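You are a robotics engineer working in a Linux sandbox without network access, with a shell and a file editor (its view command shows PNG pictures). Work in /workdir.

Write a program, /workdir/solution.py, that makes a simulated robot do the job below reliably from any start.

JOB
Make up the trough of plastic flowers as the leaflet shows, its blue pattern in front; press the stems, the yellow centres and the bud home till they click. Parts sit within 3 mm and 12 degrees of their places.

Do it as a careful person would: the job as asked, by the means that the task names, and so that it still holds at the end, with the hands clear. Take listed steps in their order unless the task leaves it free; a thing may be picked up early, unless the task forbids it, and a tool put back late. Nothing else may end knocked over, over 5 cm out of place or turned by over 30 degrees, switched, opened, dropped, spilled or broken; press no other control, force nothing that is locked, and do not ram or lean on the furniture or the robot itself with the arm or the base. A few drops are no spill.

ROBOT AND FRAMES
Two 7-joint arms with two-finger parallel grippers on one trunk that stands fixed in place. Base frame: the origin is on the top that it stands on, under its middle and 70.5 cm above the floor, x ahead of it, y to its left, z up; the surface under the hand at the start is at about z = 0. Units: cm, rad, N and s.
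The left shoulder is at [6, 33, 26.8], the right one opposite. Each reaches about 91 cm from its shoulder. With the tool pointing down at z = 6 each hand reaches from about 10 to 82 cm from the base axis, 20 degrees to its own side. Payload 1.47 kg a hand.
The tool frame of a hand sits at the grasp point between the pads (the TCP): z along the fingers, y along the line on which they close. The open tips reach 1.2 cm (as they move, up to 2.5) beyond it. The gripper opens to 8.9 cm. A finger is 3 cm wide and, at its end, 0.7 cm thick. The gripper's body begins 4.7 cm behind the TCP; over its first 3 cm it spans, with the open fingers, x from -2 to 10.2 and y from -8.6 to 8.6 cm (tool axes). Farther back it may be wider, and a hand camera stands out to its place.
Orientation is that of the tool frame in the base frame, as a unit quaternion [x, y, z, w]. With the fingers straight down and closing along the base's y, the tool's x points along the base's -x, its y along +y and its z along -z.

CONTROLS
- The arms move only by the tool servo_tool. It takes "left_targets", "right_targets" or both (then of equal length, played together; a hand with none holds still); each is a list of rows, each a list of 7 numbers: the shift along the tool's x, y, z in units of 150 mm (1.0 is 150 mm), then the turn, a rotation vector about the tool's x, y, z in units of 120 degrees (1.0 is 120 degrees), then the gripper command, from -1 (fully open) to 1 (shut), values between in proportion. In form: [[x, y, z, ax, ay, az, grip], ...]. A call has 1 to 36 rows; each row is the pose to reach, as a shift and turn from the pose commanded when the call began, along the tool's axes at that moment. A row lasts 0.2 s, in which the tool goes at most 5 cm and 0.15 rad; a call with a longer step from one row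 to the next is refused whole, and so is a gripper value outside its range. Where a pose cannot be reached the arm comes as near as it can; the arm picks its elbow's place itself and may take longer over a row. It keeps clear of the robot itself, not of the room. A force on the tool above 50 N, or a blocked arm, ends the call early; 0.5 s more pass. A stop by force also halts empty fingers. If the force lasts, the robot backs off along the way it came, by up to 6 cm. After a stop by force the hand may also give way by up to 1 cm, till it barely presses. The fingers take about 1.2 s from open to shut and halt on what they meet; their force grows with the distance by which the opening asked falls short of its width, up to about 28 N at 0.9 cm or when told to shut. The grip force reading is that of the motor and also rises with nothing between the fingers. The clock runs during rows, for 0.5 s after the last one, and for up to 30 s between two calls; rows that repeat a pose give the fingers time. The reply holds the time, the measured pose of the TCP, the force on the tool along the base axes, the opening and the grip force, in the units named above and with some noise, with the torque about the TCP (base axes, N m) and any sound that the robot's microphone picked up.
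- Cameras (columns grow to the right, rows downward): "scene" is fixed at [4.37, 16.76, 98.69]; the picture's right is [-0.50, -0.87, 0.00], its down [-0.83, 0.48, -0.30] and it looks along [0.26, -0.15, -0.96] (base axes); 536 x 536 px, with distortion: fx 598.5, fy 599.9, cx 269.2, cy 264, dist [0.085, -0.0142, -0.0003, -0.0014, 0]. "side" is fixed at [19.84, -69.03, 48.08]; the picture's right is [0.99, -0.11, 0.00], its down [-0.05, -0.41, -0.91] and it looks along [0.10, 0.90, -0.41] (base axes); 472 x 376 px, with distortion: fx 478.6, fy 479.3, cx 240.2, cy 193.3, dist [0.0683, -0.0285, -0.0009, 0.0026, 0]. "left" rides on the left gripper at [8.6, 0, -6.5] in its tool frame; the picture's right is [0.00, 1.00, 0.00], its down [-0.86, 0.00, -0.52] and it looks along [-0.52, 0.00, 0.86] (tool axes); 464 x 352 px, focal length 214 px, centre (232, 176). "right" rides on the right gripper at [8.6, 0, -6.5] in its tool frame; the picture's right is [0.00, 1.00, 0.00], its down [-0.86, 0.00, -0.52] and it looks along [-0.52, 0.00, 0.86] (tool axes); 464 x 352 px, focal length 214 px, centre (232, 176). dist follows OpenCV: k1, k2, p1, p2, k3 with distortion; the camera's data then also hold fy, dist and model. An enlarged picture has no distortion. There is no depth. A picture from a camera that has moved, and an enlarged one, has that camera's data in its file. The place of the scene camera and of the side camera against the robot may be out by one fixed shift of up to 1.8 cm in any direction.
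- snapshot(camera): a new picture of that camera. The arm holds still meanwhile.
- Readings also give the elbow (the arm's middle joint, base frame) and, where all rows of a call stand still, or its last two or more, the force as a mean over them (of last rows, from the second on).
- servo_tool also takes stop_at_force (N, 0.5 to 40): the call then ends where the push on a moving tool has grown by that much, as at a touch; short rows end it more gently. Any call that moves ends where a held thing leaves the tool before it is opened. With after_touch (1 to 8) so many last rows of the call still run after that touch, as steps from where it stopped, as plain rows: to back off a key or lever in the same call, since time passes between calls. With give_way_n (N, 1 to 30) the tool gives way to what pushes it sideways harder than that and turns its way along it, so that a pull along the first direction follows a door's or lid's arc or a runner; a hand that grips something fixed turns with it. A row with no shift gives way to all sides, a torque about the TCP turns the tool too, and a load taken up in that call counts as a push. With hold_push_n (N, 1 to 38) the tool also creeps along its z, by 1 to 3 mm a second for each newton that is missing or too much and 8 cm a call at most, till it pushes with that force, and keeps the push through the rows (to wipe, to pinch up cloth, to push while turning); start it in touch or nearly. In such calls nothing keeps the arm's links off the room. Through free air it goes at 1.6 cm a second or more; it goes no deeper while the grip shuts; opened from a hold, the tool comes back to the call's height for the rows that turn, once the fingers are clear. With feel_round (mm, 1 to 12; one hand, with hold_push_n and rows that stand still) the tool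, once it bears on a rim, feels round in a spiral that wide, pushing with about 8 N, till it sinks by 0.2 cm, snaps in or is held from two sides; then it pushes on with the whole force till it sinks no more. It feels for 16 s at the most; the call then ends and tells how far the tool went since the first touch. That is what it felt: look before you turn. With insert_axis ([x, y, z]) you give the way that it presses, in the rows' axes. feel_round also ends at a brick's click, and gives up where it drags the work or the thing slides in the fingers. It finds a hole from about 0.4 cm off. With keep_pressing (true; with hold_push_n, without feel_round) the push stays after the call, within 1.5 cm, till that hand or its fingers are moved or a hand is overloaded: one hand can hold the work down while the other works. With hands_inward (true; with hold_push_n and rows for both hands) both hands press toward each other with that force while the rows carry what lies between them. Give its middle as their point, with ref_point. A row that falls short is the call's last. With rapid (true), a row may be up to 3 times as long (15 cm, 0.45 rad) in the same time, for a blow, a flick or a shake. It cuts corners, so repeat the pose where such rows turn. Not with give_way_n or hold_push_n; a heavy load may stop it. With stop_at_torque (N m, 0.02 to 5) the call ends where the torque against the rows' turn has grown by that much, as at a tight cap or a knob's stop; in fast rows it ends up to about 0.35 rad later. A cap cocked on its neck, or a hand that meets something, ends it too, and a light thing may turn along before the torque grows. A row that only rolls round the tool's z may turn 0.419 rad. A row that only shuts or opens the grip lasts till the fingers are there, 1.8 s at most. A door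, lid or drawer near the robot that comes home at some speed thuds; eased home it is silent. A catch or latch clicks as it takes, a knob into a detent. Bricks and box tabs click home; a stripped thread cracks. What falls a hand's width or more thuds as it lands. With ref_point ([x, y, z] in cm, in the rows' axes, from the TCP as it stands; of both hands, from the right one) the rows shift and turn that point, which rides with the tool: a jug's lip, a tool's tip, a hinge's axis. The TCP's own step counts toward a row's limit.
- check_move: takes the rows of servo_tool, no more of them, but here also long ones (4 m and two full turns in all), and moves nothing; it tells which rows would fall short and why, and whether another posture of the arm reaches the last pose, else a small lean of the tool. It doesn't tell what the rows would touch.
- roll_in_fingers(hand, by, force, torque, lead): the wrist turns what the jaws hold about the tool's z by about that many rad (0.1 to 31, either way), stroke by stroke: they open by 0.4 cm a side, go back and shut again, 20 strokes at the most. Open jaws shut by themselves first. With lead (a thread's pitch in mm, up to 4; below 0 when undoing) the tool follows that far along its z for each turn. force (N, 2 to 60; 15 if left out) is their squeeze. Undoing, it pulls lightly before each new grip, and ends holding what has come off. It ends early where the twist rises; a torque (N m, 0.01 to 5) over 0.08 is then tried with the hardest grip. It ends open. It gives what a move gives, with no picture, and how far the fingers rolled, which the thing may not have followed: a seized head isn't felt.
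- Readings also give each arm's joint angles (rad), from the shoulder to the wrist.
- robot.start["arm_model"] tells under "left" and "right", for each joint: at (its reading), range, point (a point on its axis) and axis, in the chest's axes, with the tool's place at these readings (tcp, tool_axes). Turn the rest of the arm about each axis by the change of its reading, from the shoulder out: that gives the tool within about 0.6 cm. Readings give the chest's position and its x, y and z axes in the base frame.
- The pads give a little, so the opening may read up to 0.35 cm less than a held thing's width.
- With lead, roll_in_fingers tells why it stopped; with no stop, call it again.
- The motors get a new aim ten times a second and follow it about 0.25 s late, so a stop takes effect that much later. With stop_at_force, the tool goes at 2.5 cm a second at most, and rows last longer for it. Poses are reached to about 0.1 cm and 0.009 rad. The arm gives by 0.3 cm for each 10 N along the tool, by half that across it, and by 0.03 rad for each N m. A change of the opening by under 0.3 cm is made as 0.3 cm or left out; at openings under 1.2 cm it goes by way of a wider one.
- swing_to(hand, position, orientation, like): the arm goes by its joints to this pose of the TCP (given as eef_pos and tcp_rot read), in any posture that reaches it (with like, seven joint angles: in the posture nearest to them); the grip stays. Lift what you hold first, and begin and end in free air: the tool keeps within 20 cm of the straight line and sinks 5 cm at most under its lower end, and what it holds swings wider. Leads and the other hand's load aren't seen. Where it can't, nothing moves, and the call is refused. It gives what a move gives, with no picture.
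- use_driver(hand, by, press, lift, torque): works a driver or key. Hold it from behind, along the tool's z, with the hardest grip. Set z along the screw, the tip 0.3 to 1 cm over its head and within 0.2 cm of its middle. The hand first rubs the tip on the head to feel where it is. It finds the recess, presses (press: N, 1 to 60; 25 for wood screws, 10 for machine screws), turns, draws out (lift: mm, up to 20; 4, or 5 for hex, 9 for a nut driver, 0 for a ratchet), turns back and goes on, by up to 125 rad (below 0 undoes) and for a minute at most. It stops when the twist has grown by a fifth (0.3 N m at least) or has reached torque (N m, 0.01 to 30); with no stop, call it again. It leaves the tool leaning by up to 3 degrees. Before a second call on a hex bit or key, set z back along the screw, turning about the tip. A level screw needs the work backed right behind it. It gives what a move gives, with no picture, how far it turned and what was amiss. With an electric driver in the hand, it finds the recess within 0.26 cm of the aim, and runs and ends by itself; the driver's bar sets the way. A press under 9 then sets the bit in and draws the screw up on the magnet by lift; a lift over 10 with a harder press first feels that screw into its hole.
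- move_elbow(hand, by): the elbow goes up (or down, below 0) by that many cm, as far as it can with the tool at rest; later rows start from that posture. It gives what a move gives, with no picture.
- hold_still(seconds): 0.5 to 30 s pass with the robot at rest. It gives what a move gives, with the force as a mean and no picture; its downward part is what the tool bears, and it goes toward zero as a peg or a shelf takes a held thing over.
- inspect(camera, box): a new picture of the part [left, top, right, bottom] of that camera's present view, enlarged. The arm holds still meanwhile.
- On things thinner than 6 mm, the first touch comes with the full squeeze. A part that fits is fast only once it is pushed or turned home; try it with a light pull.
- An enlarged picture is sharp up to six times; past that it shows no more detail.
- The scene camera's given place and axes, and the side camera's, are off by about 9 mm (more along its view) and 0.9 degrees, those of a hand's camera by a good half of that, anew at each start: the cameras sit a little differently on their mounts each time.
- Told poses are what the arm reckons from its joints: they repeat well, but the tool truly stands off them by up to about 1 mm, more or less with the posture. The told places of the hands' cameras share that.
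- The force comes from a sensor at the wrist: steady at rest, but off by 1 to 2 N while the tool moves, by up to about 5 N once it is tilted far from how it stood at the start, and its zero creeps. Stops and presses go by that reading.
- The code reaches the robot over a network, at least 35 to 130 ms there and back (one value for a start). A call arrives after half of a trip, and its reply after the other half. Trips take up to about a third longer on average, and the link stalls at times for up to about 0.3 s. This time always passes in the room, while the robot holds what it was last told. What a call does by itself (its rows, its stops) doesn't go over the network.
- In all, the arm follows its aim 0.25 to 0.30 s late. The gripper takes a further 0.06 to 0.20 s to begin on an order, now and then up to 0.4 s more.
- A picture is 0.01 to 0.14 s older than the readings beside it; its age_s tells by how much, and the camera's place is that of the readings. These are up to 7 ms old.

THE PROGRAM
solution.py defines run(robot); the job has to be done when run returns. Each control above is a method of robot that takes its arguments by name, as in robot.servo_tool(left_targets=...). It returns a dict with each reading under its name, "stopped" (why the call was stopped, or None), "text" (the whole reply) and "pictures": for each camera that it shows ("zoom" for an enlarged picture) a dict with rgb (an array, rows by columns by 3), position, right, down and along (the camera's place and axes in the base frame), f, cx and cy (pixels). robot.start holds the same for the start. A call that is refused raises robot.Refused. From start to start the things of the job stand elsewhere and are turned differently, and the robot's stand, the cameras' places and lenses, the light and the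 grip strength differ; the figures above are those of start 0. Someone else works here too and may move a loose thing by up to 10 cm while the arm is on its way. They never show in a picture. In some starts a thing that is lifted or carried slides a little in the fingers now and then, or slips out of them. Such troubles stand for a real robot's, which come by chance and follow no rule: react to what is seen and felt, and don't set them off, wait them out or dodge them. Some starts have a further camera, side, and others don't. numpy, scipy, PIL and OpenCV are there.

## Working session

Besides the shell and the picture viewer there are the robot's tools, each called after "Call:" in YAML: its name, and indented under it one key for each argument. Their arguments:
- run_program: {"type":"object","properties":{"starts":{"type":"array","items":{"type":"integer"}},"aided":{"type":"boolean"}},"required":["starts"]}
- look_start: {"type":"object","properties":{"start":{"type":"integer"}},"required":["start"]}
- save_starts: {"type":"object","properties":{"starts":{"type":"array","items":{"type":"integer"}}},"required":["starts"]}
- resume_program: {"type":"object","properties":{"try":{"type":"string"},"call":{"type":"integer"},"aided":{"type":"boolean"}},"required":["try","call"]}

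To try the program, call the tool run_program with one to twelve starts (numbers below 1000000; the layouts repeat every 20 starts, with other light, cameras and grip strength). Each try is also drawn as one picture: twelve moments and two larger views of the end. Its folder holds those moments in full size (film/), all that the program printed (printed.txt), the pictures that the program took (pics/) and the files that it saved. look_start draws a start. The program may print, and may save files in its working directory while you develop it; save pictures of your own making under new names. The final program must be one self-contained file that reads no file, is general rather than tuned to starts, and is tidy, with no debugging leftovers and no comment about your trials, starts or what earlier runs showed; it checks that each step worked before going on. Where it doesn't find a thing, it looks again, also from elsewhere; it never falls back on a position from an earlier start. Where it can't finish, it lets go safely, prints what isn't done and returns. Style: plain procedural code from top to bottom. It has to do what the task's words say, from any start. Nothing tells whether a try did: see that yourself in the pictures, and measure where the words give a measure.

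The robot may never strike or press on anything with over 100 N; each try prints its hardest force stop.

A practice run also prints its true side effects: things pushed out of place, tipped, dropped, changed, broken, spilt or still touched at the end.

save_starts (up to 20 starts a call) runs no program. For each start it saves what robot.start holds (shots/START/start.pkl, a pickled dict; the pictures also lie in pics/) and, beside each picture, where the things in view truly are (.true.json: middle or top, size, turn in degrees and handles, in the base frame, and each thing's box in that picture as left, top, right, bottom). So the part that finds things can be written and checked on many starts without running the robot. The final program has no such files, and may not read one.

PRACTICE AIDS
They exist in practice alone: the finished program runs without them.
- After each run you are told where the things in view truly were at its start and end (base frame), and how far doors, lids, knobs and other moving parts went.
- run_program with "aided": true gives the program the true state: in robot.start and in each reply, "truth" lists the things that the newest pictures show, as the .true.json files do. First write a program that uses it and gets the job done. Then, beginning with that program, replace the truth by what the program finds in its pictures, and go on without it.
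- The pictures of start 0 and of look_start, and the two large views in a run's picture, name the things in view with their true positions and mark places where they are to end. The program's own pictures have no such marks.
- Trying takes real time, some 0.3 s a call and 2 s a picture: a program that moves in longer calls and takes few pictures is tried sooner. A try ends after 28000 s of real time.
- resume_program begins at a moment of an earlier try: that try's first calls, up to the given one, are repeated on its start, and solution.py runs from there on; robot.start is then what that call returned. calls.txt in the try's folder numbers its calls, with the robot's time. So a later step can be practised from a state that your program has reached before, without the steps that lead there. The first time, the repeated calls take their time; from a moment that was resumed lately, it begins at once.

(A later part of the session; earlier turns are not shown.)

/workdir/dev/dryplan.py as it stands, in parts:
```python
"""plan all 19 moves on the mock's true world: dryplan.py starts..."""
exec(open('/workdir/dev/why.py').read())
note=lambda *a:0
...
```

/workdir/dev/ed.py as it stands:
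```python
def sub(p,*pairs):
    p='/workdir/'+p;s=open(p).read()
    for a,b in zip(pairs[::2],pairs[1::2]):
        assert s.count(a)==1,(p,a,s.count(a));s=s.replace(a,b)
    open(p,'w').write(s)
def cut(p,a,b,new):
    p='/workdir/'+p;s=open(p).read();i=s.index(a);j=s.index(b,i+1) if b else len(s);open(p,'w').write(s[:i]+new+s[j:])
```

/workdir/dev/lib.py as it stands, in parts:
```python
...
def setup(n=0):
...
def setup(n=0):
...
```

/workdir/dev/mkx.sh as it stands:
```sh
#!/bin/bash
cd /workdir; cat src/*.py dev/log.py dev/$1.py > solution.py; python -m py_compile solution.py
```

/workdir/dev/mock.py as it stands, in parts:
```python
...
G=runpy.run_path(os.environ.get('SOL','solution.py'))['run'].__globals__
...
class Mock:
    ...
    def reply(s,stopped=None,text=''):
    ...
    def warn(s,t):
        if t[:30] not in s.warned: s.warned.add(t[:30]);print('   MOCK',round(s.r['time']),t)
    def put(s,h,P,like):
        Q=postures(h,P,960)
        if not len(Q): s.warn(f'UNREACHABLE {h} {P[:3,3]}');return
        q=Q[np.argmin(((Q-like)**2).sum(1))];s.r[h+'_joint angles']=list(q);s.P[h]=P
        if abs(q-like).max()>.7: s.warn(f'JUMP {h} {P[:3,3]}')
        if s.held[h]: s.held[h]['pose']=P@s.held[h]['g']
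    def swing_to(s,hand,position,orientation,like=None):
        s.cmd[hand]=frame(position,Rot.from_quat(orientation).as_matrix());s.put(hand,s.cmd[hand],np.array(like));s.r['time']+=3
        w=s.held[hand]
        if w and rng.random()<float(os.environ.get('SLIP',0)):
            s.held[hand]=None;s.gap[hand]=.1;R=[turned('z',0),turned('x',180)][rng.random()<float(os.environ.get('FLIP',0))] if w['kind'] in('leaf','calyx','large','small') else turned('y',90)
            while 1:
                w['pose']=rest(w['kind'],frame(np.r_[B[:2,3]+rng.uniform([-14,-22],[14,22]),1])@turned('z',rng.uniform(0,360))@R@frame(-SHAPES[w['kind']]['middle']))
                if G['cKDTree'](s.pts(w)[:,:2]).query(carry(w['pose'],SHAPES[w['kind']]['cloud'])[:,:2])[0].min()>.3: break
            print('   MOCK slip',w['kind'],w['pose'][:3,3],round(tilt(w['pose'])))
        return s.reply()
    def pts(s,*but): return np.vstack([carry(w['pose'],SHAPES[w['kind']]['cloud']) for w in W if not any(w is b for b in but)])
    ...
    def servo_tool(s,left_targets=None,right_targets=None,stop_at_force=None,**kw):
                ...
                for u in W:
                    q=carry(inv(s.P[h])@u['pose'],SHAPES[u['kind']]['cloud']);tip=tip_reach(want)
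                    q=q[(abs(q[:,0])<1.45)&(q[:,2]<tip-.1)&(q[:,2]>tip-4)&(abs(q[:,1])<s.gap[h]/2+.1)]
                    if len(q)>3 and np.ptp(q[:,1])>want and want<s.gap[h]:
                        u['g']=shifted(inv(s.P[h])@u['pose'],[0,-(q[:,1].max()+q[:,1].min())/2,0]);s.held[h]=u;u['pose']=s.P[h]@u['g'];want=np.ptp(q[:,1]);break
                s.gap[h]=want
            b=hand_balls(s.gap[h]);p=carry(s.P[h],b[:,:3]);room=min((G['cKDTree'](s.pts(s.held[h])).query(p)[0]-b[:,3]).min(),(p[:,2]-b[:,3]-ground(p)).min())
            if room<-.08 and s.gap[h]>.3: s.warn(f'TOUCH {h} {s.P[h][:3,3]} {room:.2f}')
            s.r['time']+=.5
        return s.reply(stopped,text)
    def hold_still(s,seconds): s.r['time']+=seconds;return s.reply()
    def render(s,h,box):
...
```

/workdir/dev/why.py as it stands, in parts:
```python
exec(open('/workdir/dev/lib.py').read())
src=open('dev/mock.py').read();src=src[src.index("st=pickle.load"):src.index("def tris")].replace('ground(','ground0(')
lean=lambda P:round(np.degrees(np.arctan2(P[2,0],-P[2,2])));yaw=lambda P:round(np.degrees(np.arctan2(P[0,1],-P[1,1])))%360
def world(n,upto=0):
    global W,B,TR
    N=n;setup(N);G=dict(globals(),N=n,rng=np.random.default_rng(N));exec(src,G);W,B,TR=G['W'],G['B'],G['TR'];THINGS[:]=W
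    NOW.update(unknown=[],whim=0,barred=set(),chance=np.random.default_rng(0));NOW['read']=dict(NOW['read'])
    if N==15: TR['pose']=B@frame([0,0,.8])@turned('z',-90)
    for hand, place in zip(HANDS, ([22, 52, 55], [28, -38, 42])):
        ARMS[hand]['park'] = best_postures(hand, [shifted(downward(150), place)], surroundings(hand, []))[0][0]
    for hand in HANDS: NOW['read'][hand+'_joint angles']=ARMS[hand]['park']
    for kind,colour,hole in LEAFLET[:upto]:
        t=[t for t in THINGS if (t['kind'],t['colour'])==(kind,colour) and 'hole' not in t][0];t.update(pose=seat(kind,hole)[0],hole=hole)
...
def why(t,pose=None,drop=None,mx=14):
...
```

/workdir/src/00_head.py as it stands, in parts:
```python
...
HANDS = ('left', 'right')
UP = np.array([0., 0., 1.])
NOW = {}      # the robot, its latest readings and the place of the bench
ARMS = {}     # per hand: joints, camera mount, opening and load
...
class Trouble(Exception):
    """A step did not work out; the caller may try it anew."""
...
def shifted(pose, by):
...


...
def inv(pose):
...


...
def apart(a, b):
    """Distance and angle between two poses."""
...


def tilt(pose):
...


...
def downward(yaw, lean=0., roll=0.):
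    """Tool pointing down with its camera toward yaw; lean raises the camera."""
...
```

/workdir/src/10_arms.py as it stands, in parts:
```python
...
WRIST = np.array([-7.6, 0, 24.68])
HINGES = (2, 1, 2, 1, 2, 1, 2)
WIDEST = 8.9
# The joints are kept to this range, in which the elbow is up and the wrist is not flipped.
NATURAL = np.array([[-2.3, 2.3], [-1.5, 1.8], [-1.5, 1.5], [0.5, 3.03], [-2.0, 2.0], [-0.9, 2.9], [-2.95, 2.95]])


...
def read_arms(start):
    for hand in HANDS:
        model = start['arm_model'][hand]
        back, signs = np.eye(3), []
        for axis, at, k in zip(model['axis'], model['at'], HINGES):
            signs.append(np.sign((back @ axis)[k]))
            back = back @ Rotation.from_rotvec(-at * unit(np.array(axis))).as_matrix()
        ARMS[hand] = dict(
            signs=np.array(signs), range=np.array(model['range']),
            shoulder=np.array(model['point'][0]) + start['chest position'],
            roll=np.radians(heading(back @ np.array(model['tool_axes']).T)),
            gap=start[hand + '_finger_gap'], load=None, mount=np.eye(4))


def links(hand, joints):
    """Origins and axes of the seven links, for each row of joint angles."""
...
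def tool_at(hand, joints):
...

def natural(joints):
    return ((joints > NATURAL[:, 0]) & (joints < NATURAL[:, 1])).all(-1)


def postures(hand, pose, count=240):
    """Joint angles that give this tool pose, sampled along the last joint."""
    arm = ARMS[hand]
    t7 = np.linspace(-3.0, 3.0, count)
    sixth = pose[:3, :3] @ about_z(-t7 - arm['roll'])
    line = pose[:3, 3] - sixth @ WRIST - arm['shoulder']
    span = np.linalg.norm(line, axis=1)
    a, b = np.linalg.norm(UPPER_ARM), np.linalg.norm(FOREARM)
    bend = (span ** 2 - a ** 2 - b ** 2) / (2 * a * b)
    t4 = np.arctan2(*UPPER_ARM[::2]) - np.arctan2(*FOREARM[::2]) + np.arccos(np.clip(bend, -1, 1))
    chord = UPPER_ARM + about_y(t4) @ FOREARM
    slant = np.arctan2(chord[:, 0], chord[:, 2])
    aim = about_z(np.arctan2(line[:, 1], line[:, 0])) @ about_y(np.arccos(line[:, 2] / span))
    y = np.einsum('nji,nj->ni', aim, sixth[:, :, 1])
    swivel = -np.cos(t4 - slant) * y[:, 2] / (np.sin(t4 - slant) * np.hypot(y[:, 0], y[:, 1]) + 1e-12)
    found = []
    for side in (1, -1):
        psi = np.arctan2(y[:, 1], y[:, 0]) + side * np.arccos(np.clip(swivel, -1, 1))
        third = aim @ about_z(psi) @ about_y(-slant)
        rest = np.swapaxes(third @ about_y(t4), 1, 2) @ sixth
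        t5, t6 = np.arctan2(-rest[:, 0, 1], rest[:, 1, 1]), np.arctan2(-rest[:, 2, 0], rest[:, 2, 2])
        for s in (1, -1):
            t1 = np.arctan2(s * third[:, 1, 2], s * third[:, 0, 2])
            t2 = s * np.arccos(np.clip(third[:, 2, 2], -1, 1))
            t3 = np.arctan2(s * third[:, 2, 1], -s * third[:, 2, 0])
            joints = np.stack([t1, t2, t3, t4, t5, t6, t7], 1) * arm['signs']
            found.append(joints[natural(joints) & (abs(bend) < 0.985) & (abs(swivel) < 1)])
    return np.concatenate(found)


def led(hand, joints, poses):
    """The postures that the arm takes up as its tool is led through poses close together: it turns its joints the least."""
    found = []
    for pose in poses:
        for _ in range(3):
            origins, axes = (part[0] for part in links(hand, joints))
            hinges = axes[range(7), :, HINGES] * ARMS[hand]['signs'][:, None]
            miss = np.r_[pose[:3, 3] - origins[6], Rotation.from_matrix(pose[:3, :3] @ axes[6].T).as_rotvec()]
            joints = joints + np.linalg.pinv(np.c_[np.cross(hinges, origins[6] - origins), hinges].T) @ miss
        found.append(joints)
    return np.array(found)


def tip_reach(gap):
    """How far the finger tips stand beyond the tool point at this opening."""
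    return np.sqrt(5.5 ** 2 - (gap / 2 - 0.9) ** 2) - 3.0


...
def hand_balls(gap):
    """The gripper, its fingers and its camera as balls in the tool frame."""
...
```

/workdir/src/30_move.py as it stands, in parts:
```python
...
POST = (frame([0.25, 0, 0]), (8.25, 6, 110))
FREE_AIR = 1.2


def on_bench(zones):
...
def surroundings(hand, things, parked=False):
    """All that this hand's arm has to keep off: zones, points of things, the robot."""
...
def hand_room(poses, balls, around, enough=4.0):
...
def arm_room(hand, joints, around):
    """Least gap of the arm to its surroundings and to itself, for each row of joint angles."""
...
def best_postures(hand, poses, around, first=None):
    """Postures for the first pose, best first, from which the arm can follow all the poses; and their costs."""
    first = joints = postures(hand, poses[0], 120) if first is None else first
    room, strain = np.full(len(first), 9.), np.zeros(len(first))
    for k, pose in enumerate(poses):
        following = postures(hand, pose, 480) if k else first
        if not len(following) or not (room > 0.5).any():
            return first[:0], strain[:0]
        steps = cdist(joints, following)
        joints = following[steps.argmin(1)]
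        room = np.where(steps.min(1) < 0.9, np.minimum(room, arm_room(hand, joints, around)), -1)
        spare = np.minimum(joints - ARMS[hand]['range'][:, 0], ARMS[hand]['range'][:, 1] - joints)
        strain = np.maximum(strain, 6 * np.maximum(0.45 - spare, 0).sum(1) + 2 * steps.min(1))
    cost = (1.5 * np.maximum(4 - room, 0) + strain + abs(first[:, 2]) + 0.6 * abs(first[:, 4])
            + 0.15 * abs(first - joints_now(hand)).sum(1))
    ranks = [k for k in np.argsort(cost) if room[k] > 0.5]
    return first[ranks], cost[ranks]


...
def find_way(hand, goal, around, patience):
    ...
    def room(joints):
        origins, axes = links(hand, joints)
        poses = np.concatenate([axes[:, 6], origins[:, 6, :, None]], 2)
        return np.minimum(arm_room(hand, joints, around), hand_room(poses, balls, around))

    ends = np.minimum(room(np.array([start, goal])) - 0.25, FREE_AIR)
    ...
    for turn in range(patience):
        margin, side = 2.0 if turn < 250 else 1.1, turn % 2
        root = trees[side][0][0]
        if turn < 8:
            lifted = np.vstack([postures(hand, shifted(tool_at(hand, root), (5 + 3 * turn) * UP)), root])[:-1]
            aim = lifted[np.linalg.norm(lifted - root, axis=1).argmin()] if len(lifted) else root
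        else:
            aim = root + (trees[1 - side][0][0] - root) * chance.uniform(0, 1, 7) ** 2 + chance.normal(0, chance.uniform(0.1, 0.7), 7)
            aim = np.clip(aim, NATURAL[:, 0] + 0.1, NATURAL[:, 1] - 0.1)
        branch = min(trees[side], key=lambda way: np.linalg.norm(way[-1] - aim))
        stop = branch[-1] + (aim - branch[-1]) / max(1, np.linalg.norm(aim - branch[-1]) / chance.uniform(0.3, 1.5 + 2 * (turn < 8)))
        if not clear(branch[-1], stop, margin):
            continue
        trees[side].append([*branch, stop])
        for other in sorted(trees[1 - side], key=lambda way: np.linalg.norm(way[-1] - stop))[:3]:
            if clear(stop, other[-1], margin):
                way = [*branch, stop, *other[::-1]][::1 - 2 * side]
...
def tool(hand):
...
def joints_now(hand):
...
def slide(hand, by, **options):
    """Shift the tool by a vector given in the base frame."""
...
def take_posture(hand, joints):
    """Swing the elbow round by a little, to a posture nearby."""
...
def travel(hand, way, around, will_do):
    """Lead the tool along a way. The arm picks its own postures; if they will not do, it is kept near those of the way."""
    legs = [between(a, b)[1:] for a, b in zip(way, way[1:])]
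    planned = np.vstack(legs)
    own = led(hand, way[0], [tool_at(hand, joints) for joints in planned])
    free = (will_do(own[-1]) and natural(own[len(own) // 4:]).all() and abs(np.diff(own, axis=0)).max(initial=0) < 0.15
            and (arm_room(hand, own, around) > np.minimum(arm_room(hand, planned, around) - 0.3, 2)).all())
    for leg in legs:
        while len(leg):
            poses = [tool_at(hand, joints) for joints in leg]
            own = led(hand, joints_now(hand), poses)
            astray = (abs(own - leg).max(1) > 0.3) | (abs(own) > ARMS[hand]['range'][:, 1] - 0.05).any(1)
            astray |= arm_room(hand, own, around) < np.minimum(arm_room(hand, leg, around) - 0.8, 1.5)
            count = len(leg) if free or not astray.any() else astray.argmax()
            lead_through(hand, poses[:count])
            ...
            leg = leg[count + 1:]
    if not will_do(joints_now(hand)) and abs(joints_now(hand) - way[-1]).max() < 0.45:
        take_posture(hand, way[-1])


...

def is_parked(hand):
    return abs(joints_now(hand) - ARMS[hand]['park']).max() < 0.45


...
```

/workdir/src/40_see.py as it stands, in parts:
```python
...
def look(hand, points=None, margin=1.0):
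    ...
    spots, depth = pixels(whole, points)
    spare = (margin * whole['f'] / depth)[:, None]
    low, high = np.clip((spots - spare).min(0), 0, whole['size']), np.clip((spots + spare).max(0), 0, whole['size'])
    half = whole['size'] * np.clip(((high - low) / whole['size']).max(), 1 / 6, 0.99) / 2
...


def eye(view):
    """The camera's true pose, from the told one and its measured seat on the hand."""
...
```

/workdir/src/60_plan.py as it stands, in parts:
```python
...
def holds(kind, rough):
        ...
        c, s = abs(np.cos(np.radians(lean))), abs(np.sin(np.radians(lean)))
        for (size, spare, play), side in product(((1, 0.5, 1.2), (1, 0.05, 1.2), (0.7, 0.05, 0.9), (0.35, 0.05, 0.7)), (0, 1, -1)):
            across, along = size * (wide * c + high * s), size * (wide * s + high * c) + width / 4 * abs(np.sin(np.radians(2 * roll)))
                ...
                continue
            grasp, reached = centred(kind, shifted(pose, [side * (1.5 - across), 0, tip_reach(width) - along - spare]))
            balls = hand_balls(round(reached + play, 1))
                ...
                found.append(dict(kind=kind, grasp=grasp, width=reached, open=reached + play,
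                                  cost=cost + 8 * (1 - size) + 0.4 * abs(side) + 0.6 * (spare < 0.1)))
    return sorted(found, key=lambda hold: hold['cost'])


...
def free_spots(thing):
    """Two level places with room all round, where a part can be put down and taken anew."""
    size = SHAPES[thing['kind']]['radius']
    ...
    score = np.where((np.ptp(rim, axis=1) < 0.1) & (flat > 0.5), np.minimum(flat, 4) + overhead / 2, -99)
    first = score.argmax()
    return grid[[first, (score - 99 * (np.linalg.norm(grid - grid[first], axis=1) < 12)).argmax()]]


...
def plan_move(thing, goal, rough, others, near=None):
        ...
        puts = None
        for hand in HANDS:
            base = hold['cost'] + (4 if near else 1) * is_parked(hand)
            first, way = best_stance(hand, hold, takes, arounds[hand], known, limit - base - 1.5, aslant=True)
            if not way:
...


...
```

```bash
cd /workdir; export OMP_NUM_THREADS=1 OPENBLAS_NUM_THREADS=1; pkill -f dryplan; python - <<'E'
exec(open('dev/ed.py').read())
sub('src/10_arms.py','''# The joints are kept to this range, in which the elbow is up and the wrist is not flipped.
NATURAL = np.array([[-2.3, 2.3], [-1.5, 1.8], [-1.5, 1.5], [0.5, 3.03], [-2.0, 2.0], [-0.9, 2.9], [-2.95, 2.95]])
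''','''# Within these joint angles the elbow is up and the wrist is not flipped.
NATURAL = np.array([[-2.3, 2.3], [-1.5, 1.8], [-1.2, 1.2], [0.5, 3.1], [-1.7, 1.7], [-0.3, 2.9], [-3.0, 3.0]])
''','''def natural(joints):
    return ((joints > NATURAL[:, 0]) & (joints < NATURAL[:, 1])).all(-1)
''','''def spare(joints, limits):
    """How far each joint is from the nearer of its limits."""
    return np.minimum(joints - limits[:, 0], limits[:, 1] - joints)
''',"found.append(joints[natural(joints) &","found.append(joints[(spare(joints, arm['range']) > 0.12).all(1) &")
sub('src/30_move.py','''        spare = np.minimum(joints - ARMS[hand]['range'][:, 0], ARMS[hand]['range'][:, 1] - joints)
        strain = np.maximum(strain, 6 * np.maximum(0.45 - spare, 0).sum(1) + 2 * steps.min(1))
''','''        awkward = 6 * np.maximum(0.45 - spare(joints, ARMS[hand]['range']), 0) + 6 * np.clip(-spare(joints, NATURAL), 0, 1)
        strain = np.maximum(strain, awkward.sum(1) + 2 * steps.min(1))
''',"np.clip(aim, NATURAL[:, 0] + 0.1, NATURAL[:, 1] - 0.1)","np.clip(aim, *(ARMS[hand]['range'] + [0.15, -0.15]).T)",
"natural(own[len(own) // 4:]).all()","spare(own, ARMS[hand]['range']).min() > 0.1",
"(abs(own) > ARMS[hand]['range'][:, 1] - 0.05).any(1)","(spare(own, ARMS[hand]['range']).min(1) < 0.06)")
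s=open('src/40_see.py').read().replace("spare = (margin","rim = (margin").replace("(spots - spare)","(spots - rim)").replace("(spots + spare)","(spots + rim)");open('src/40_see.py','w').write(s)
s=open('src/60_plan.py').read().replace("size, spare, play","size, beyond, play").replace("along - spare","along - beyond").replace("(spare < 0.1)","(beyond < 0.1)");open('src/60_plan.py','w').write(s)
sub('src/50_survey.py','''    for hand, place in zip(HANDS, ([22, 52, 55], [28, -38, 42])):
        slide(hand, (50 - tool(hand)[2, 3]) * UP, pace=2)
        ARMS[hand]['park'] = best_postures(hand, [shifted(downward(150), place)], surroundings(hand, []))[0][0]
''','''    for hand in HANDS:
        slide(hand, (50 - tool(hand)[2, 3]) * UP, pace=2)
''')
sub('src/10_arms.py',"load=None, mount=np.eye(4))","load=None, mount=np.eye(4), park=PARKED[hand] * signs)",
"HINGES = (2","PARKED = dict(left=np.array([2.2, -0.5, 0, 1.6, 0, 2.0, 0]), right=np.array([-0.4, -0.6, 0, 2.0, 0, 1.7, 0]))\nHINGES = (2")
s=open('dev/why.py').read();i=s.index("    for hand, place in zip");j=s.index("    for hand in HANDS: NOW");open('dev/why.py','w').write(s[:i]+s[j:])
sub('src/60_plan.py','''    """Two level places with room all round, where a part can be put down and taken anew."""''','''    """A few level places with room all round, where a part can be put down and taken anew."""''',
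'''    first = score.argmax()
    return grid[[first, (score - 99 * (np.linalg.norm(grid - grid[first], axis=1) < 12)).argmax()]]
''','''    spots = []
    while len(spots) < 4 and score.max() > -99:
        spots.append(grid[score.argmax()])
        score[np.linalg.norm(grid - spots[-1], axis=1) < 9] = -99
    return spots
''')
E
python - <<'E'
exec(open('/workdir/dev/why.py').read())
for n in (0,4,15):
  world(n)
  for h in HANDS:
    A=surroundings(h,[],parked=True);q=ARMS[h]['park'];P=tool_at(h,q);print(h,ARMS[h]['signs'],P[:3,3],lean(P),yaw(P),arm_room(h,q[None],A),hand_room([P],hand_balls(8.9),A),links(h,q)[0][0,2])
E
python dev/w4.py
```

```text
left [-1.  1. -1.  1. -1.  1. -1.] [-9.402 54.163 53.13 ] 2 126 [1.398] [4.] [11.565 25.358 55.03 ]
right [1. 1. 1. 1. 1. 1. 1.] [ 32.576 -44.242  43.063] 2 337 [4.] [4.] [ -5.237 -28.255  53.947]
left [-1.  1. -1.  1. -1.  1. -1.] [-9.402 54.163 53.13 ] 2 126 [4.] [4.] [11.565 25.358 55.03 ]
right [1. 1. 1. 1. 1. 1. 1.] [ 32.576 -44.242  43.063] 2 337 [4.] [4.] [ -5.237 -28.255  53.947]
left [-1.  1. -1.  1. -1.  1. -1.] [-9.422 54.173 53.12 ] 2 126 [-2.547] [4.] [11.545 25.368 55.02 ]
right [1. 1. 1. 1. 1. 1. 1.] [ 32.556 -44.232  43.053] 2 337 [4.] [4.] [ -5.257 -28.245  53.937]
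left 153 room 4.0 things 7.4 link 5 q [ 1.83  0.09 -1.43  2.7  -2.93 -0.44 -0.26]
right 153 room 4.0 other 4.0 link 5 q [ 0.78  0.77  0.61  1.67 -0.54  0.88 -1.07]
left 333 room 4.0 things 7.4 link 5 q [ 1.83  0.09 -1.43  2.7  -2.93 -0.44  2.87]
right 333 room 4.0 other 4.0 link 5 q [ 0.78  0.77  0.6   1.67 -0.53  0.88  2.07]
left 25 -15 room 1.8 z0 1.8 link 3 q [ 1.95 -0.25 -1.89  2.79  2.93 -0.52 -2.42]
right 25 -15 room -0.0 other -0.0 link 5 q [ 0.75  1.59  1.61  1.02 -1.35  1.65  1.34]
left 25 -30 room 1.3 z0 1.3 link 4 q [ 2.29  0.45 -2.2   3.03  0.64  1.04 -0.14]
right 25 -30 none
left 205 30 room 0.8 z0 2.1 link 4 q [ 2.17  0.54 -2.05  3.02  0.74  1.11  2.92]
right 205 30 none
left 205 45 room -0.7 z0 -0.7 link 5 q [ 1.49  0.7  -1.45  2.79  0.81  1.41  2.7 ]
right 205 45 none
False left 7.2 30 183 2.3 inf 0 135
False right 7.2 30 183 2.3 4.467120460464816 3 135
True left 6.2 30 183 2.3 inf 0 135
True right 6.2 30 183 2.3 4.467120460464816 3 135
```

```bash
cd /workdir; export OMP_NUM_THREADS=1 OPENBLAS_NUM_THREADS=1; python - <<'E'
exec(open('/workdir/dev/why.py').read())
for n in (0,15,3,1,4,5):
  world(n);h='left';A=surroundings(h,[],parked=True)
  Q=np.array([[az,-0.2,0,1.3,0,2.0,0] for az in np.arange(0,2.3,.2)])*ARMS[h]['signs'];P=[tool_at(h,q) for q in Q]
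  print(n,B[:2,3],arm_room(h,Q,A).round(1),hand_room(P,hand_balls(8.9),A).round(1),P[-1][:3,3],lean(P[-1]))
E
```

```text
0 [30.5  8. ] [4.  4.  4.  4.  4.  4.  4.  4.  3.1 2.1 1.6 1.4] [ 4.  -1.3  0.7  4.   4.   4.   4.   4.   4.   4.   4.   4. ] [-14.56   61.249  54.659] 2
15 [25.5  8. ] [ 3.   0.3  1.9  4.   4.   4.   4.   2.8  1.2 -0.3 -1.7 -2.5] [ 2.2 -2.3 -2.3 -0.6  4.   4.   4.   4.   4.   4.   4.   4. ] [-14.58   61.259  54.649] 2
3 [30.5 13. ] [4. 4. 4. 4. 4. 4. 4. 4. 4. 4. 4. 4.] [4.  0.9 1.1 4.  4.  4.  4.  4.  4.  4.  4.  4. ] [-14.56   61.249  54.649] 2
1 [30.5 18. ] [4. 4. 4. 4. 4. 4. 4. 4. 4. 4. 4. 4.] [4.  4.  1.4 4.  4.  4.  4.  4.  4.  4.  4.  4. ] [-14.57   61.269  54.659] 2
4 [25.5 23. ] [4. 4. 4. 4. 4. 4. 4. 4. 4. 4. 4. 4.] [4.  4.  2.5 0.4 4.  4.  4.  4.  4.  4.  4.  4. ] [-14.56   61.249  54.659] 2
5 [25.5  8. ] [ 3.   0.3  1.9  4.   4.   4.   4.   2.8  1.2 -0.3 -1.7 -2.5] [ 2.2 -2.3 -2.3 -0.6  4.   4.   4.   4.   4.   4.   4.   4. ] [-14.58   61.249  54.639] 2
```

```bash
cd /workdir; export OMP_NUM_THREADS=1 OPENBLAS_NUM_THREADS=1; python - <<'E'
exec(open('dev/ed.py').read())
sub('src/10_arms.py',", park=PARKED[hand] * signs)",")","PARKED = dict(left=np.array([2.2, -0.5, 0, 1.6, 0, 2.0, 0]), right=np.array([-0.4, -0.6, 0, 2.0, 0, 1.7, 0]))\n","")
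sub('src/30_move.py',"def is_parked(",'''def choose_parking():
    """Each arm waits to its own side; the left one turns as far from the bench as its shoulder has room for."""
    ARMS['right']['park'] = np.array([-0.4, -0.6, 0, 2.0, 0, 1.7, 0]) * ARMS['right']['signs']
    sweep = np.array([[turn, -0.2, 0, 1.3, 0, 2.0, 0] for turn in np.arange(2.2, 0.9, -0.2)]) * ARMS['left']['signs']
    ARMS['left']['park'] = sweep[np.minimum(arm_room('left', sweep, surroundings('left', [], parked=True)), 2).argmax()]


def is_parked(''')
sub('src/50_survey.py','''    for hand in HANDS:
        slide(hand, (50''','''    choose_parking()
    for hand in HANDS:
        slide(hand, (50''')
sub('dev/why.py',"    for hand in HANDS: NOW","    choose_parking()\n    for hand in HANDS: NOW")
sub('dev/mock.py',"    def hold_still","    def check_move(s,**k): return dict(text='every row is in reach')\n    def hold_still",
"s.put(hand,s.cmd[hand],np.array(like));s.r['time']+=3\n        w=s.held[hand]","s.put(hand,s.cmd[hand],np.array(like),1);s.r['time']+=3;return s.reply()\n    def slip(s,hand):\n        w=s.held[hand]",
"round(tilt(w['pose'])))\n        return s.reply()","round(tilt(w['pose'])))",
"    def put(s,h,P,like):\n        Q=postures(h,P,960)","    def put(s,h,P,like,swing=0):\n        Q=postures(h,P,960) if swing else G['led'](h,like,[P])\n        if not swing and (G['spare'](Q,G['ARMS'][h]['range']).min()<0 or apart(G['tool_at'](h,Q[0]),P)[0]>.1): s.warn(f'LIMIT {h} {P[:3,3]} {Q[0].round(2)}')",
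"            s.r['time']+=.5\n","            s.r['time']+=.5\n            if len(rows)>12 and not stop_at_force: s.slip(h)\n")
E
(python dev/dryplan.py 0 1 2 3 4 7 11 12 13 14 > /tmp/dp0.txt 2>&1 &) ; (python dev/dryplan.py 5 6 8 9 10 15 16 17 18 19 > /tmp/dp1.txt 2>&1 &); sleep 570; cat /tmp/dp0.txt /tmp/dp1.txt
```

```text
0 72s  cen:r38/0>60T30@15 cen:r38/0s>0T90 cen:r30/0>60T30@16 cen:r42/0>60T30@17
1 75s  lea:l28/-30>-30@5 cen:l34/60>-15T15@15 cen:l45/-30>-30T90 cen:r30/0>60T30@16 cen:l59/0>0T90 cen:r30/0>60T30@17
2 91s  lea:l44/0>0T0@5 cen:l32/60>-15T15@15 cen:l37/-15>45T30@16 cen:r36/0>60T30@17
3 98s  lea:r31/0>0T0@5 cen:r33/45>-15T30@15 cen:l29/60>-15T15@16 cen:r36/0>60T30@17
4 115s  cal:l43/-8>-8T0 cen:r39/30s>0T90@0 lea:l40/15s>15@5 cen:l34/60>-15T15@15 cen:l37/0>60T30@16 cen:r46/0s>0T90 cen:l32/0>60T30@17
5 88s  lea:r27/45>45@5 cal:r28/0>0T0@8 cen:r45/0s>0T90 cen:r31/0>60T30@15 cen:r46/0s>0T90 cen:r31/0>60T30@16 cen:l55/0>0T90 cen:r31/0>60T30@17
6 66s  lea:l30/-30>-30@5 cen:l43/0>60T30@15 cen:r43/30>30T90 cen:r27/60>-15T15@16 cen:l49/45>-15T30@17
8 75s  cen:r39/-15>0T90 cen:r30/0>60T30@15 cen:r40/0s>0T90 cen:r31/0>60T30@16 cen:l53/-30>0T90 cen:r30/0>60T30@17
9 98s  cal:r27/8>8T0@0 cen:r33/0>60T30@15 cen:r33/0>60T30@16 cen:r39/0>0T90 cen:l29/45>-15T30@17
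10 107s  lea:l30/45>45@5 cen:r36/0>60T30@15 cen:r39/0>0T90 cen:r31/0>60T30@16 cen:l46/0>0T90 cen:l30/45>-15T30@17
15 107s  lea:l43/0>-30T30@5 cal:r32/-30>-30T0@8 cen:r42/0s>0T90 cen:l33/-15>45T30@15 cen:r43/15s>15T90 cen:r31/0s>60T30@16 cen:l51/0>0T90 cen:r30/0>60T30@17
```

```bash
cd /workdir; export OMP_NUM_THREADS=1 OPENBLAS_NUM_THREADS=1; dev/mkx.sh t11; timeout 575 python dev/mock.py 3 2>&1 | tail -20; cat /tmp/dp0.txt /tmp/dp1.txt | grep -E "^(7|11|12|13|14|16|17|18|19) "; grep -vE "examine|grasp|pin-|holes|thread" /tmp/mock3/notes.txt | cut -c1-150 | tail -12
```

```text
   MOCK not home medium green [-7.5 13.5  0. ] 0
   MOCK not home short green [-2.5 13.5  0. ] 0
   MOCK not home long green [ 2.5 13.5  0. ] 0
   MOCK not home bud green [ 7.5 13.5  0. ] 0
   MOCK not home leaf green [-24.8  -4.9   0. ] 26
   MOCK not home calyx green [-15.  -4.   0.] 0
   MOCK not home large red [ 22.5  -12.65  -0.62] 10
   MOCK not home small red [10.9 -8.9  0. ] 20
   MOCK not home leaf green [-22.5   3.    0. ] -60
   MOCK not home calyx green [-9.1  8.6  0. ] -26
   MOCK not home large pink [22.9  4.8  0. ] -3
   MOCK not home small pink [15.2  5.   0. ] 0
   MOCK not home leaf green [-22.5  12.    0. ] -60
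   MOCK not home calyx green [-15.  14.   0.] 0
   MOCK not home large orange [22.8 12.   0. ] 0
   MOCK not home small orange [15.2 14.   0. ] 0
   MOCK not home centre yellow [-20.02  -3.21   0.8 ] 1
   MOCK not home centre yellow [  6.24 -15.55   0.01] 3
   MOCK not home centre yellow [ -8.59 -15.32   0.01] -4
MOCK start 3: 19 bad, robot time 39, pics 0, calls 15, cpu 3, trough [30.5 13.   0.8] -90
39         ~~~~~^^^^^^^^^^^^^^^^^^^^^^^^^^^^^^^^^^^^^^^^^^^^^^^^^^^^^^^^^^^^^^^^^^
  File "solution.py", line 1985, in order
    try: r=_order(control,**a)
           ~~~~~~^^^^^^^^^^^^^
  File "solution.py", line 533, in order
    reply = getattr(NOW['robot'], control)(**arguments)
  File "/workdir/dev/mock.py", line 110, in servo_tool
    assert np.linalg.norm((row-last)[:3])*15<=5.001 and np.linalg.norm((row-last)[3:6])*2.0944<=0.15 and abs(row[6])<=1;last=row
           ^^^^^^^^^^^^^^^^^^^^^^^^^^^^^^^^^^^^^^^^^^^^^^^^^^^^^^^^^^^^^^^^^^^^^^^^^^^^^^^^^^^^^^^^^^^^^^^^^^^^^^^^^^^^
AssertionError
```

```bash
cd /workdir; export OMP_NUM_THREADS=1 OPENBLAS_NUM_THREADS=1; sed -i 's/and abs(row\[6\])<=1;last=row/and abs(row[6])<=1,((row-last)*[15,15,15,2.09,2.09,2.09,1],row,len(rows));last=row/' dev/mock.py; timeout 575 python dev/mock.py 3 2>&1 | grep -v "not home" | tail -20; tail -2 /tmp/mock3/notes.txt; ps aux | grep dryplan | head -3
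```

```text
   MOCK mount left [ 0.16  0.08 -0.02] [-0.19 -0.3  -0.11]
   MOCK mount right [-0.1   0.17  0.33] [-0.06  0.01  0.44]
   MOCK 4 LIMIT right [46.26 -0.6  50.  ] [ 0.61 -0.37 -1.24  2.11  1.07  1.34 -2.78]
   MOCK 4 JUMP right [46.26 -0.6  50.  ]
^^^^^^^^^^^^^^^^^^^^^^^^^^^^^^^^^^^^^^^^^^^^^^^^^^^^^^^
AssertionError: (array([ -4.81, -43.2 ,   8.9 ,  -1.44,   0.09,   1.1 ,  -0.99]), array([-0.32, -2.88,  0.59, -0.69,  0.04,  0.53, -0.99]), 23)

MOCK start 3: 19 bad, robot time 39, pics 0, calls 15, cpu 2, trough [30.5 13.   0.8] -90
AssertionError: (array([ -4.81, -43.2 ,   8.9 ,  -1.44,   0.09,   1.1 ,  -0.99]), array([-0.32, -2.88,  0.59, -0.69,  0.04,  0.53, -0.99]), 23)

agent     7321  0.0  0.0   4320  2644 ?        S    04:12   0:00 grep dryplan
```

```bash
cd /workdir; export OMP_NUM_THREADS=1 OPENBLAS_NUM_THREADS=1; python - <<'E'
exec(open('/workdir/dev/lib.py').read())
st=setup(3)
for h in HANDS:
    q=joints_now(h);print(h,q,tool(h)[:3,3],tool_at(h,q)[:3,3],apart(tool(h),tool_at(h,q)))
    P=[shifted(tool(h),k*UP) for k in range(0,16,2)];Q=led(h,q,P);print(Q[[0,1,-1]],[round(apart(tool_at(h,a),b)[0],2) for a,b in zip(Q,P)])
E
grep -n "def put" -A8 dev/mock.py | cut -c1-250
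```

```text
left [ 1.33  -1.025 -0.757  2.182 -0.644  1.784 -2.426] [37.01 33.64 33.86] [37.036 33.63  33.858] (np.float64(0.027946994422856197), np.float64(0.09486375867270226))
[[ 1.329 -1.026 -0.756  2.183 -0.644  1.784 -2.425]
 [ 1.341 -0.999 -0.736  2.121 -0.622  1.822 -2.433]
 [ 1.424 -0.778 -0.684  1.67  -0.527  2.061 -2.51 ]] [np.float64(0.0), np.float64(0.0), np.float64(0.0), np.float64(0.0), np.float64(0.0), np.float64(0.0), np.float64(0.0), np.float64(0.0)]
right [ 0.487  0.131  0.208  1.639 -0.028  1.374 -2.443] [46.26 -0.6  31.41] [46.237 -0.576 31.408] (np.float64(0.032676950585585174), np.float64(0.03890933985869438))
[[ 0.486  0.132  0.208  1.638 -0.028  1.375 -2.444]
 [ 0.488  0.136  0.208  1.576 -0.028  1.433 -2.443]
 [ 0.525  0.284  0.214  1.022 -0.062  1.841 -2.428]] [np.float64(0.0), np.float64(0.0), np.float64(0.0), np.float64(0.0), np.float64(0.0), np.float64(0.0), np.float64(0.0), np.float64(0.0)]
62:    def put(s,h,P,like,swing=0):
63-        Q=postures(h,P,960) if swing else G['led'](h,like,[P])
64-        if not swing and (G['spare'](Q,G['ARMS'][h]['range']).min()<0 or apart(G['tool_at'](h,Q[0]),P)[0]>.1): s.warn(f'LIMIT {h} {P[:3,3]} {Q[0].round(2)}')
65-        if not len(Q): s.warn(f'UNREACHABLE {h} {P[:3,3]}');return
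66-        q=Q[np.argmin(((Q-like)**2).sum(1))];s.r[h+'_joint angles']=list(q);s.P[h]=P
67-        if abs(q-like).max()>.7: s.warn(f'JUMP {h} {P[:3,3]}')
68-        if s.held[h]: s.held[h]['pose']=P@s.held[h]['g']
69-    def swing_to(s,hand,position,orientation,like=None):
70-        s.cmd[hand]=frame(position,Rot.from_quat(orientation).as_matrix());s.put(hand,s.cmd[hand],np.array(like),1);s.r['time']+=3;return s.reply()
```

```bash
cd /workdir; export OMP_NUM_THREADS=1 OPENBLAS_NUM_THREADS=1; python - <<'E'
exec(open('/workdir/dev/lib.py').read())
for n in range(20):
  st=setup(n);o=[]
  for h in HANDS:
    q=joints_now(h);P=[shifted(tool(h),k*UP) for k in range(0,9,2)];Q=led(h,q,P);o+=[tool(h)[:3,3].round(0),Q[-1,3].round(1)]
  print(n,*o,end=' | ' if n%2==0 else '\n')
exec(open('dev/ed.py').read())
sub('src/50_survey.py',"(50 - tool(hand)[2, 3]) * UP","8 * UP")
E
dev/mkx.sh t11; timeout 500 python dev/mock.py 3 2>&1 | tail -20; cat /tmp/dp0.txt /tmp/dp1.txt | grep -E "^(7|11|12|13|14|16|17|18|19) "; grep -vE "examine|grasp|pin-|holes|thread" /tmp/mock3/notes.txt | cut -c1-150 | tail -12
```

```text
0 [37. 13. 36.] 1.8 [ 37. -12.  36.] 1.7 | 1 [28. 80. 38.] 1.0 [46. -1. 29.] 1.5
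2 [36. 36. 37.] 1.9 [39.  3. 35.] 1.3 | 3 [37. 34. 34.] 1.9 [46. -1. 31.] 1.4
4 [35. 40. 35.] 2.0 [39.  2. 38.] 1.2 | 5 [41. 22. 33.] 1.9 [ 37. -12.  38.] 1.6
6 [34. 49. 38.] 1.8 [39.  6. 34.] 1.3 | 7 [39. 26. 28.] 2.1 [38. -9. 34.] 1.7
8 [38. 26. 35.] 1.8 [39. -7. 32.] 1.8 | 9 [39. 24. 32.] 1.9 [38. -8. 29.] 1.9
10 [33. 21. 36.] 1.9 [39. -7. 30.] 1.8 | 11 [35. 30. 38.] 1.8 [39. -5. 30.] 1.7
12 [40. 24. 29.] 2.0 [ 38. -10.  31.] 1.9 | 13 [36. 30. 38.] 1.8 [46. -8. 27.] 1.7
14 [37. 28. 30.] 2.1 [38. -8. 34.] 1.7 | 15 [34. 19. 37.] 1.8 [ 38. -11.  37.] 1.6
16 [35. 30. 35.] 1.9 [39. -5. 31.] 1.8 | 17 [35. 18. 33.] 2.0 [ 38. -11.  38.] 1.6
18 [33. 42. 37.] 1.9 [39.  5. 34.] 1.3 | 19 [44. 15. 27.] 1.9 [ 36. -15.  33.] 1.9
   MOCK mount left [ 0.16  0.08 -0.02] [-0.19 -0.3  -0.11]
   MOCK mount right [-0.1   0.17  0.33] [-0.06  0.01  0.44]
   MOCK 685 LIMIT left [38.34  5.68 18.66] [ 2.37  0.05 -1.75  2.16  0.15  1.12  0.23]
   MOCK 698 LIMIT left [39.09 22.23  3.98] [ 1.91 -0.   -1.6   2.69 -0.01  0.45  0.48]
   MOCK 698 LIMIT left [39.09 22.23  4.42] [ 1.99  0.42 -1.55  2.65  0.77  0.63 -0.05]
   MOCK 698 JUMP left [39.09 22.23  4.42]
MOCK start 3: 0 bad, robot time 1633, pics 195, calls 1024, cpu 321, trough [30.5 13.   0.8] -90
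7 170s  cen:r32/0>60T30@15 cen:r36/0>60T30@16 cen:r38/-45>15T30@17
11 103s  cen:r32/0>60T30@15 cen:r34/45>-15T30@16 cen:l41/0s>0T90 cen:l29/45>-15T30@17
12 124s  cen:r35/-15>45T30@15 cen:r34/0>60T30@16 cen:l45/45>45T90 cen:r31/0>60T30@17
16 69s  cen:r33/0>60T30@15 cen:r37/45>-15T30@16 cen:r40/0s>0T90 cen:r31/0>60T30@17
17 101s  cen:r34/0>60T30@15 cen:r39/0>60T30@16 cen:l43/0s>0T90 cen:r31/0>60T30@17
18 131s  lea:l38/0>0T0@5 sma:l25/-33>-45@12 cen:r33/0>60T30@15 cen:r36/60>-15T15@16 cen:r34/45>-15T30@17
1435 SEAT centre 2 [-0.01 -0.02  0.05] T0 spin -3 True
1462 GRIP centre yellow left c34 lean 40 yaw 221 w1.61 gap 1.609999363623242 F20.0 [0. 0. 0.] off [ 0.   -0.01 -0.  ] stage
1484 down [22.9  -7.28  0.86] lean -15 yaw 330 [0. 0. 0.]
1500 GRIP centre yellow left c6 lean 0 yaw 33 w1.61 gap 1.591771103438714 F20.0 [0. 0. 0.] off [ 0.01 -0.01 -0.  ] seat
1531 ['heard: snap']
1531 push 5 True [ 0.    0.   20.21] [ 0.    0.   -0.14]
1539 SEAT centre 1 [-0.01 -0.01  0.02] T0 spin 0 True
1560 GRIP bud green left c3 lean 0 yaw 208 w1.96 gap 1.9391339012251025 F20.0 [0. 0. 0.] off [ 0.01 -0.   -0.  ] seat
1597 ['heard: snap']
1597 push 5 True [ 0.   0.  19.7] [ 0.    0.   -0.14]
1606 SEAT bud 3 [0. 0. 0.] T0 spin 0 True
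1633 END swings 71
```

```bash
cd /workdir; export OMP_NUM_THREADS=1 OPENBLAS_NUM_THREADS=1; awk '$1>640 && $1<760' /tmp/mock3/notes.txt | cut -c1-170; python - <<'E'
exec(open('/workdir/dev/lib.py').read())
setup(3)
def sig(h,q):
    o,a=links(h,q);H=a[:,range(7),:,HINGES].transpose(1,0,2);J=np.concatenate([np.cross(H,o[:,6:]-o)/30,H],2);return np.linalg.svd(J,compute_uv=False)[:,-1]
Q=np.array([[1.065,-0.405,-0.386,2.037,-0.15,1.482,-2.421],[2.37,0.05,-1.75,2.16,0.15,1.12,0.23],[1.91,0,-1.6,2.69,0,.45,.48],[1.83,0.09,-1.43,2.7,-2.93,-0.44,-0.26],[1.95,-0.25,-1.89,2.79,2.93,-0.52,-2.42],[2.17,0.54,-2.05,3.02,0.74,1.11,2.92],[.75,1.49,1.42,1.03,-1.17,1.55,1.32],[0,0,0,2.5,0,.6,0],[0,0,0,2.5,1.57,0,0],[0,.5,0,2.0,1.57,0,0],[0,.5,0,2.0,0,0,0],[0,1,0,.8,0,1.3,0],[0,1,0,1.0,0,1.3,0],[0,-.1,0,3,0,1,0],[0,0,1,2.5,0,.6,0],[0,.2,1.57,2.5,0,.6,0]])
print(sig('left',Q))
E
```

```text
693 examine-calyx s1.04 [39.11 22.11  1.42] d [ 0.07  0.04 -0.  ] r [ 0. -0. -0.] T0
698 GRIP calyx green left c4 lean 0 yaw 10 w3.32 gap 3.2784829970988065 F20.0 [0. 0. 0.] off [ 0.   -0.01 -0.  ] seat
701 grasp-calyx s1.00 [-0.    0.13  2.72] d [0.   0.   0.02] r [ 0. -0.  0.] gap 3.2784829970988065
747 pin-medium s1.00 [30.5   5.52 19.31] d [ 0.02 -0.   -0.01] r [ 0. -0.  0.] 
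747 grasp-calyx s1.00 [0.01 0.13 2.7 ] d [ 0.01 -0.   -0.01] r [-0. -0. -0.] gap 3.2784829970988065
756 thread (0, 0) left 0.01 entry 3.65 lean 0 yaw 36 off [-0. -0.] [0.  0.  1.5]
[0.422 0.085 0.007 0.05  0.118 0.205 0.224 0.359 0.068 0.078 0.249 0.128 0.186 0.369 0.18  0.102]
```

```bash
cd /workdir; export OMP_NUM_THREADS=1 OPENBLAS_NUM_THREADS=1; python - <<'E'
exec(open('dev/ed.py').read())
cut('src/10_arms.py','def led(','def tip_reach','''def leverage(hand, joints):
    """How the tool shifts (in units of 30 cm) and turns as each joint turns, for each row of joint angles."""
    origins, axes = links(hand, joints)
    hinges = axes[:, range(7), :, HINGES].transpose(1, 0, 2) * ARMS[hand]['signs'][:, None]
    return np.concatenate([np.cross(hinges, origins[:, 6:] - origins) / 30, hinges], 2).transpose(0, 2, 1)


def agility(hand, joints):
    """About 0.3 in a handy posture; near 0 where the tool can hardly move in some direction."""
    return np.linalg.svd(leverage(hand, joints), compute_uv=False)[:, -1]


def led(hand, joints, poses):
    """The postures that the arm takes up as its tool is led through poses close together: it turns its joints the least."""
    found = []
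    for pose in poses:
        for _ in range(2):
            now = tool_at(hand, joints)
            miss = np.r_[(pose - now)[:3, 3] / 30, Rotation.from_matrix((pose @ inv(now))[:3, :3]).as_rotvec()]
            joints = joints + np.linalg.pinv(leverage(hand, joints)[0]) @ miss
        found.append(joints)
    return np.array(found)


''')
sub('src/30_move.py','''        room = np.where(steps.min(1) < 0.9, np.minimum(room, arm_room(hand, joints, around)), -1)
''','''        nimble = agility(hand, joints)
        room = np.where((steps.min(1) < 0.9) & (nimble > STIFF), np.minimum(room, arm_room(hand, joints, around)), -1)
''',"awkward.sum(1) + 2 * steps.min(1))","awkward.sum(1) + 2 * steps.min(1) + 30 * np.maximum(0.22 - nimble, 0))",
"FREE_AIR = 1.2\n","FREE_AIR = 1.2\nSTIFF = 0.1\n",
"        return np.minimum(arm_room(hand, joints, around), hand_room(poses, balls, around))\n","        return np.min([arm_room(hand, joints, around), hand_room(poses, balls, around), 14 * agility(hand, joints)], axis=0)\n",
"abs(np.diff(own, axis=0)).max(initial=0) < 0.15","agility(hand, own).min() > 1.8 * STIFF",
"            astray |= arm_room","            astray |= agility(hand, own) < STIFF\n            astray |= arm_room",
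'''    if not will_do(joints_now(hand)) and abs(joints_now(hand) - way[-1]).max() < 0.45:
        take_posture(hand, way[-1])
''','''    if not will_do(joints_now(hand)):
        if abs(joints_now(hand) - way[-1]).max() > 0.45:
            raise Trouble(f'the {hand} arm has come into an awkward posture')
        take_posture(hand, way[-1])
''')
E
dev/mkx.sh t11; (timeout 560 python dev/mock.py 8 > /tmp/m8.txt 2>&1 &); timeout 560 python dev/mock.py 2 2>&1 | tail -20; sleep 10; cat /tmp/m8.txt; grep -E "TROUB|END" /tmp/mock[28]/notes.txt | cut -c1-150 | tail -12; cat /tmp/dp0.txt /tmp/dp1.txt | grep -E "^(13|14|19) "
```

```text
   MOCK mount left [-0.28 -0.11 -0.06] [-0.16  0.28 -0.09]
   MOCK mount right [ 0.15 -0.12  0.28] [-0.03  0.16 -0.17]
   MOCK 70 LIMIT left [27.6  32.72 29.14] [-0.67 -0.73  0.4   2.39  0.28  1.76 -3.1 ]
   MOCK 70 LIMIT left [27.6  35.32 29.14] [-0.7  -0.7   0.37  2.38  0.23  1.74 -3.15]
   MOCK 71 LIMIT left [30.27 35.32 29.14] [-0.71 -0.6   0.4   2.32  0.24  1.7  -3.12]
   MOCK 72 LIMIT left [32.94 35.32 29.14] [-0.72 -0.51  0.44  2.25  0.23  1.67 -3.08]
   MOCK 420 LIMIT left [50.53 22.24 24.07] [ 1.83  0.26 -1.68  2.01  0.25  1.21 -0.2 ]
   MOCK 420 LIMIT left [49.37 23.98 22.46] [ 1.89  0.27 -1.77  2.08  0.26  1.18 -0.22]
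   MOCK 420 LIMIT left [48.06 25.67 20.87] [ 1.93  0.29 -1.83  2.15  0.28  1.15 -0.24]
   MOCK 421 LIMIT left [46.62 27.31 19.3 ] [ 1.96  0.32 -1.89  2.22  0.3   1.13 -0.27]
   MOCK 456 LIMIT left [24.89 37.8   6.18] [ 1.73  0.4  -1.88  2.72  0.35  1.14  2.64]
   MOCK 505 LIMIT left [36.   37.93  8.73] [ 1.63  0.41 -1.53  2.5  -0.01  1.03  0.14]
   MOCK 539 DROP leaf 3.2 
MOCK start 2: 0 bad, robot time 1548, pics 196, calls 997, cpu 210, trough [30.5 18.   0.8] -90
   MOCK mount left [-0.44 -0.34  0.12] [ 0.4   0.22 -0.02]
   MOCK mount right [-0.33  0.3  -0.47] [ 0.17 -0.01  0.41]
e_rack()
    ~~~~~~~~~~^^
  File "solution.py", line 1322, in place_rack
    raise Trouble('the stems were not all found in their rack')
<run_path>.Trouble: the stems were not all found in their rack

   MOCK not home medium green [-7.5 13.5  0. ] 0
   MOCK not home short green [-2.5 13.5  0. ] 0
   MOCK not home long green [ 2.5 13.5  0. ] 0
   MOCK not home bud green [ 7.5 13.5  0. ] 0
   MOCK not home leaf green [-22.3  -3.5   0. ] 39
   MOCK not home calyx green [ -4.4 -12.8  -0.8] 19
   MOCK not home large red [22.8 -6.   0. ] 0
   MOCK not home small red [12.1 -9.3  0. ] -31
   MOCK not home leaf green [-22.5   3.    0. ] -60
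   MOCK not home calyx green [-4.2  8.5  0. ] 25
   MOCK not home large pink [22.8  3.   0. ] 0
   MOCK not home small pink [15.2  5.   0. ] 0
   MOCK not home leaf green [-22.5  12.    0. ] -60
   MOCK not home calyx green [-12.4  15.1   0. ] 17
   MOCK not home large orange [22.8 12.   0. ] 0
   MOCK not home small orange [15.2 14.   0. ] 0
   MOCK not home centre yellow [ 6.29 -6.51  0.8 ] 5
   MOCK not home centre yellow [-16.67 -12.64   0.01] -5
   MOCK not home centre yellow [-13.07  -8.13   0.8 ] 6
MOCK start 8: 19 bad, robot time 90, pics 26, calls 44, cpu 23, trough [30.5 13.   0.8] -90
/tmp/mock2/notes.txt:1548 END swings 72
13 115s  lea:l34/0s>0T0@5 cen:r32/0s>60T30@15 cen:r33/60>-15T15@16 cen:r40/0>60T30@17
14 88s  NONE-leaf[-14.  22.   1.]T76@5 cen:r34/-15>45T30@15 cen:r35/0>60T30@16 cen:r40/0>60T30@17
19 133s  sma:l33/0>0T0@14 cen:r32/0>60T30@15 cen:r33/0>60T30@16 cen:r36/0>60T30@17
```

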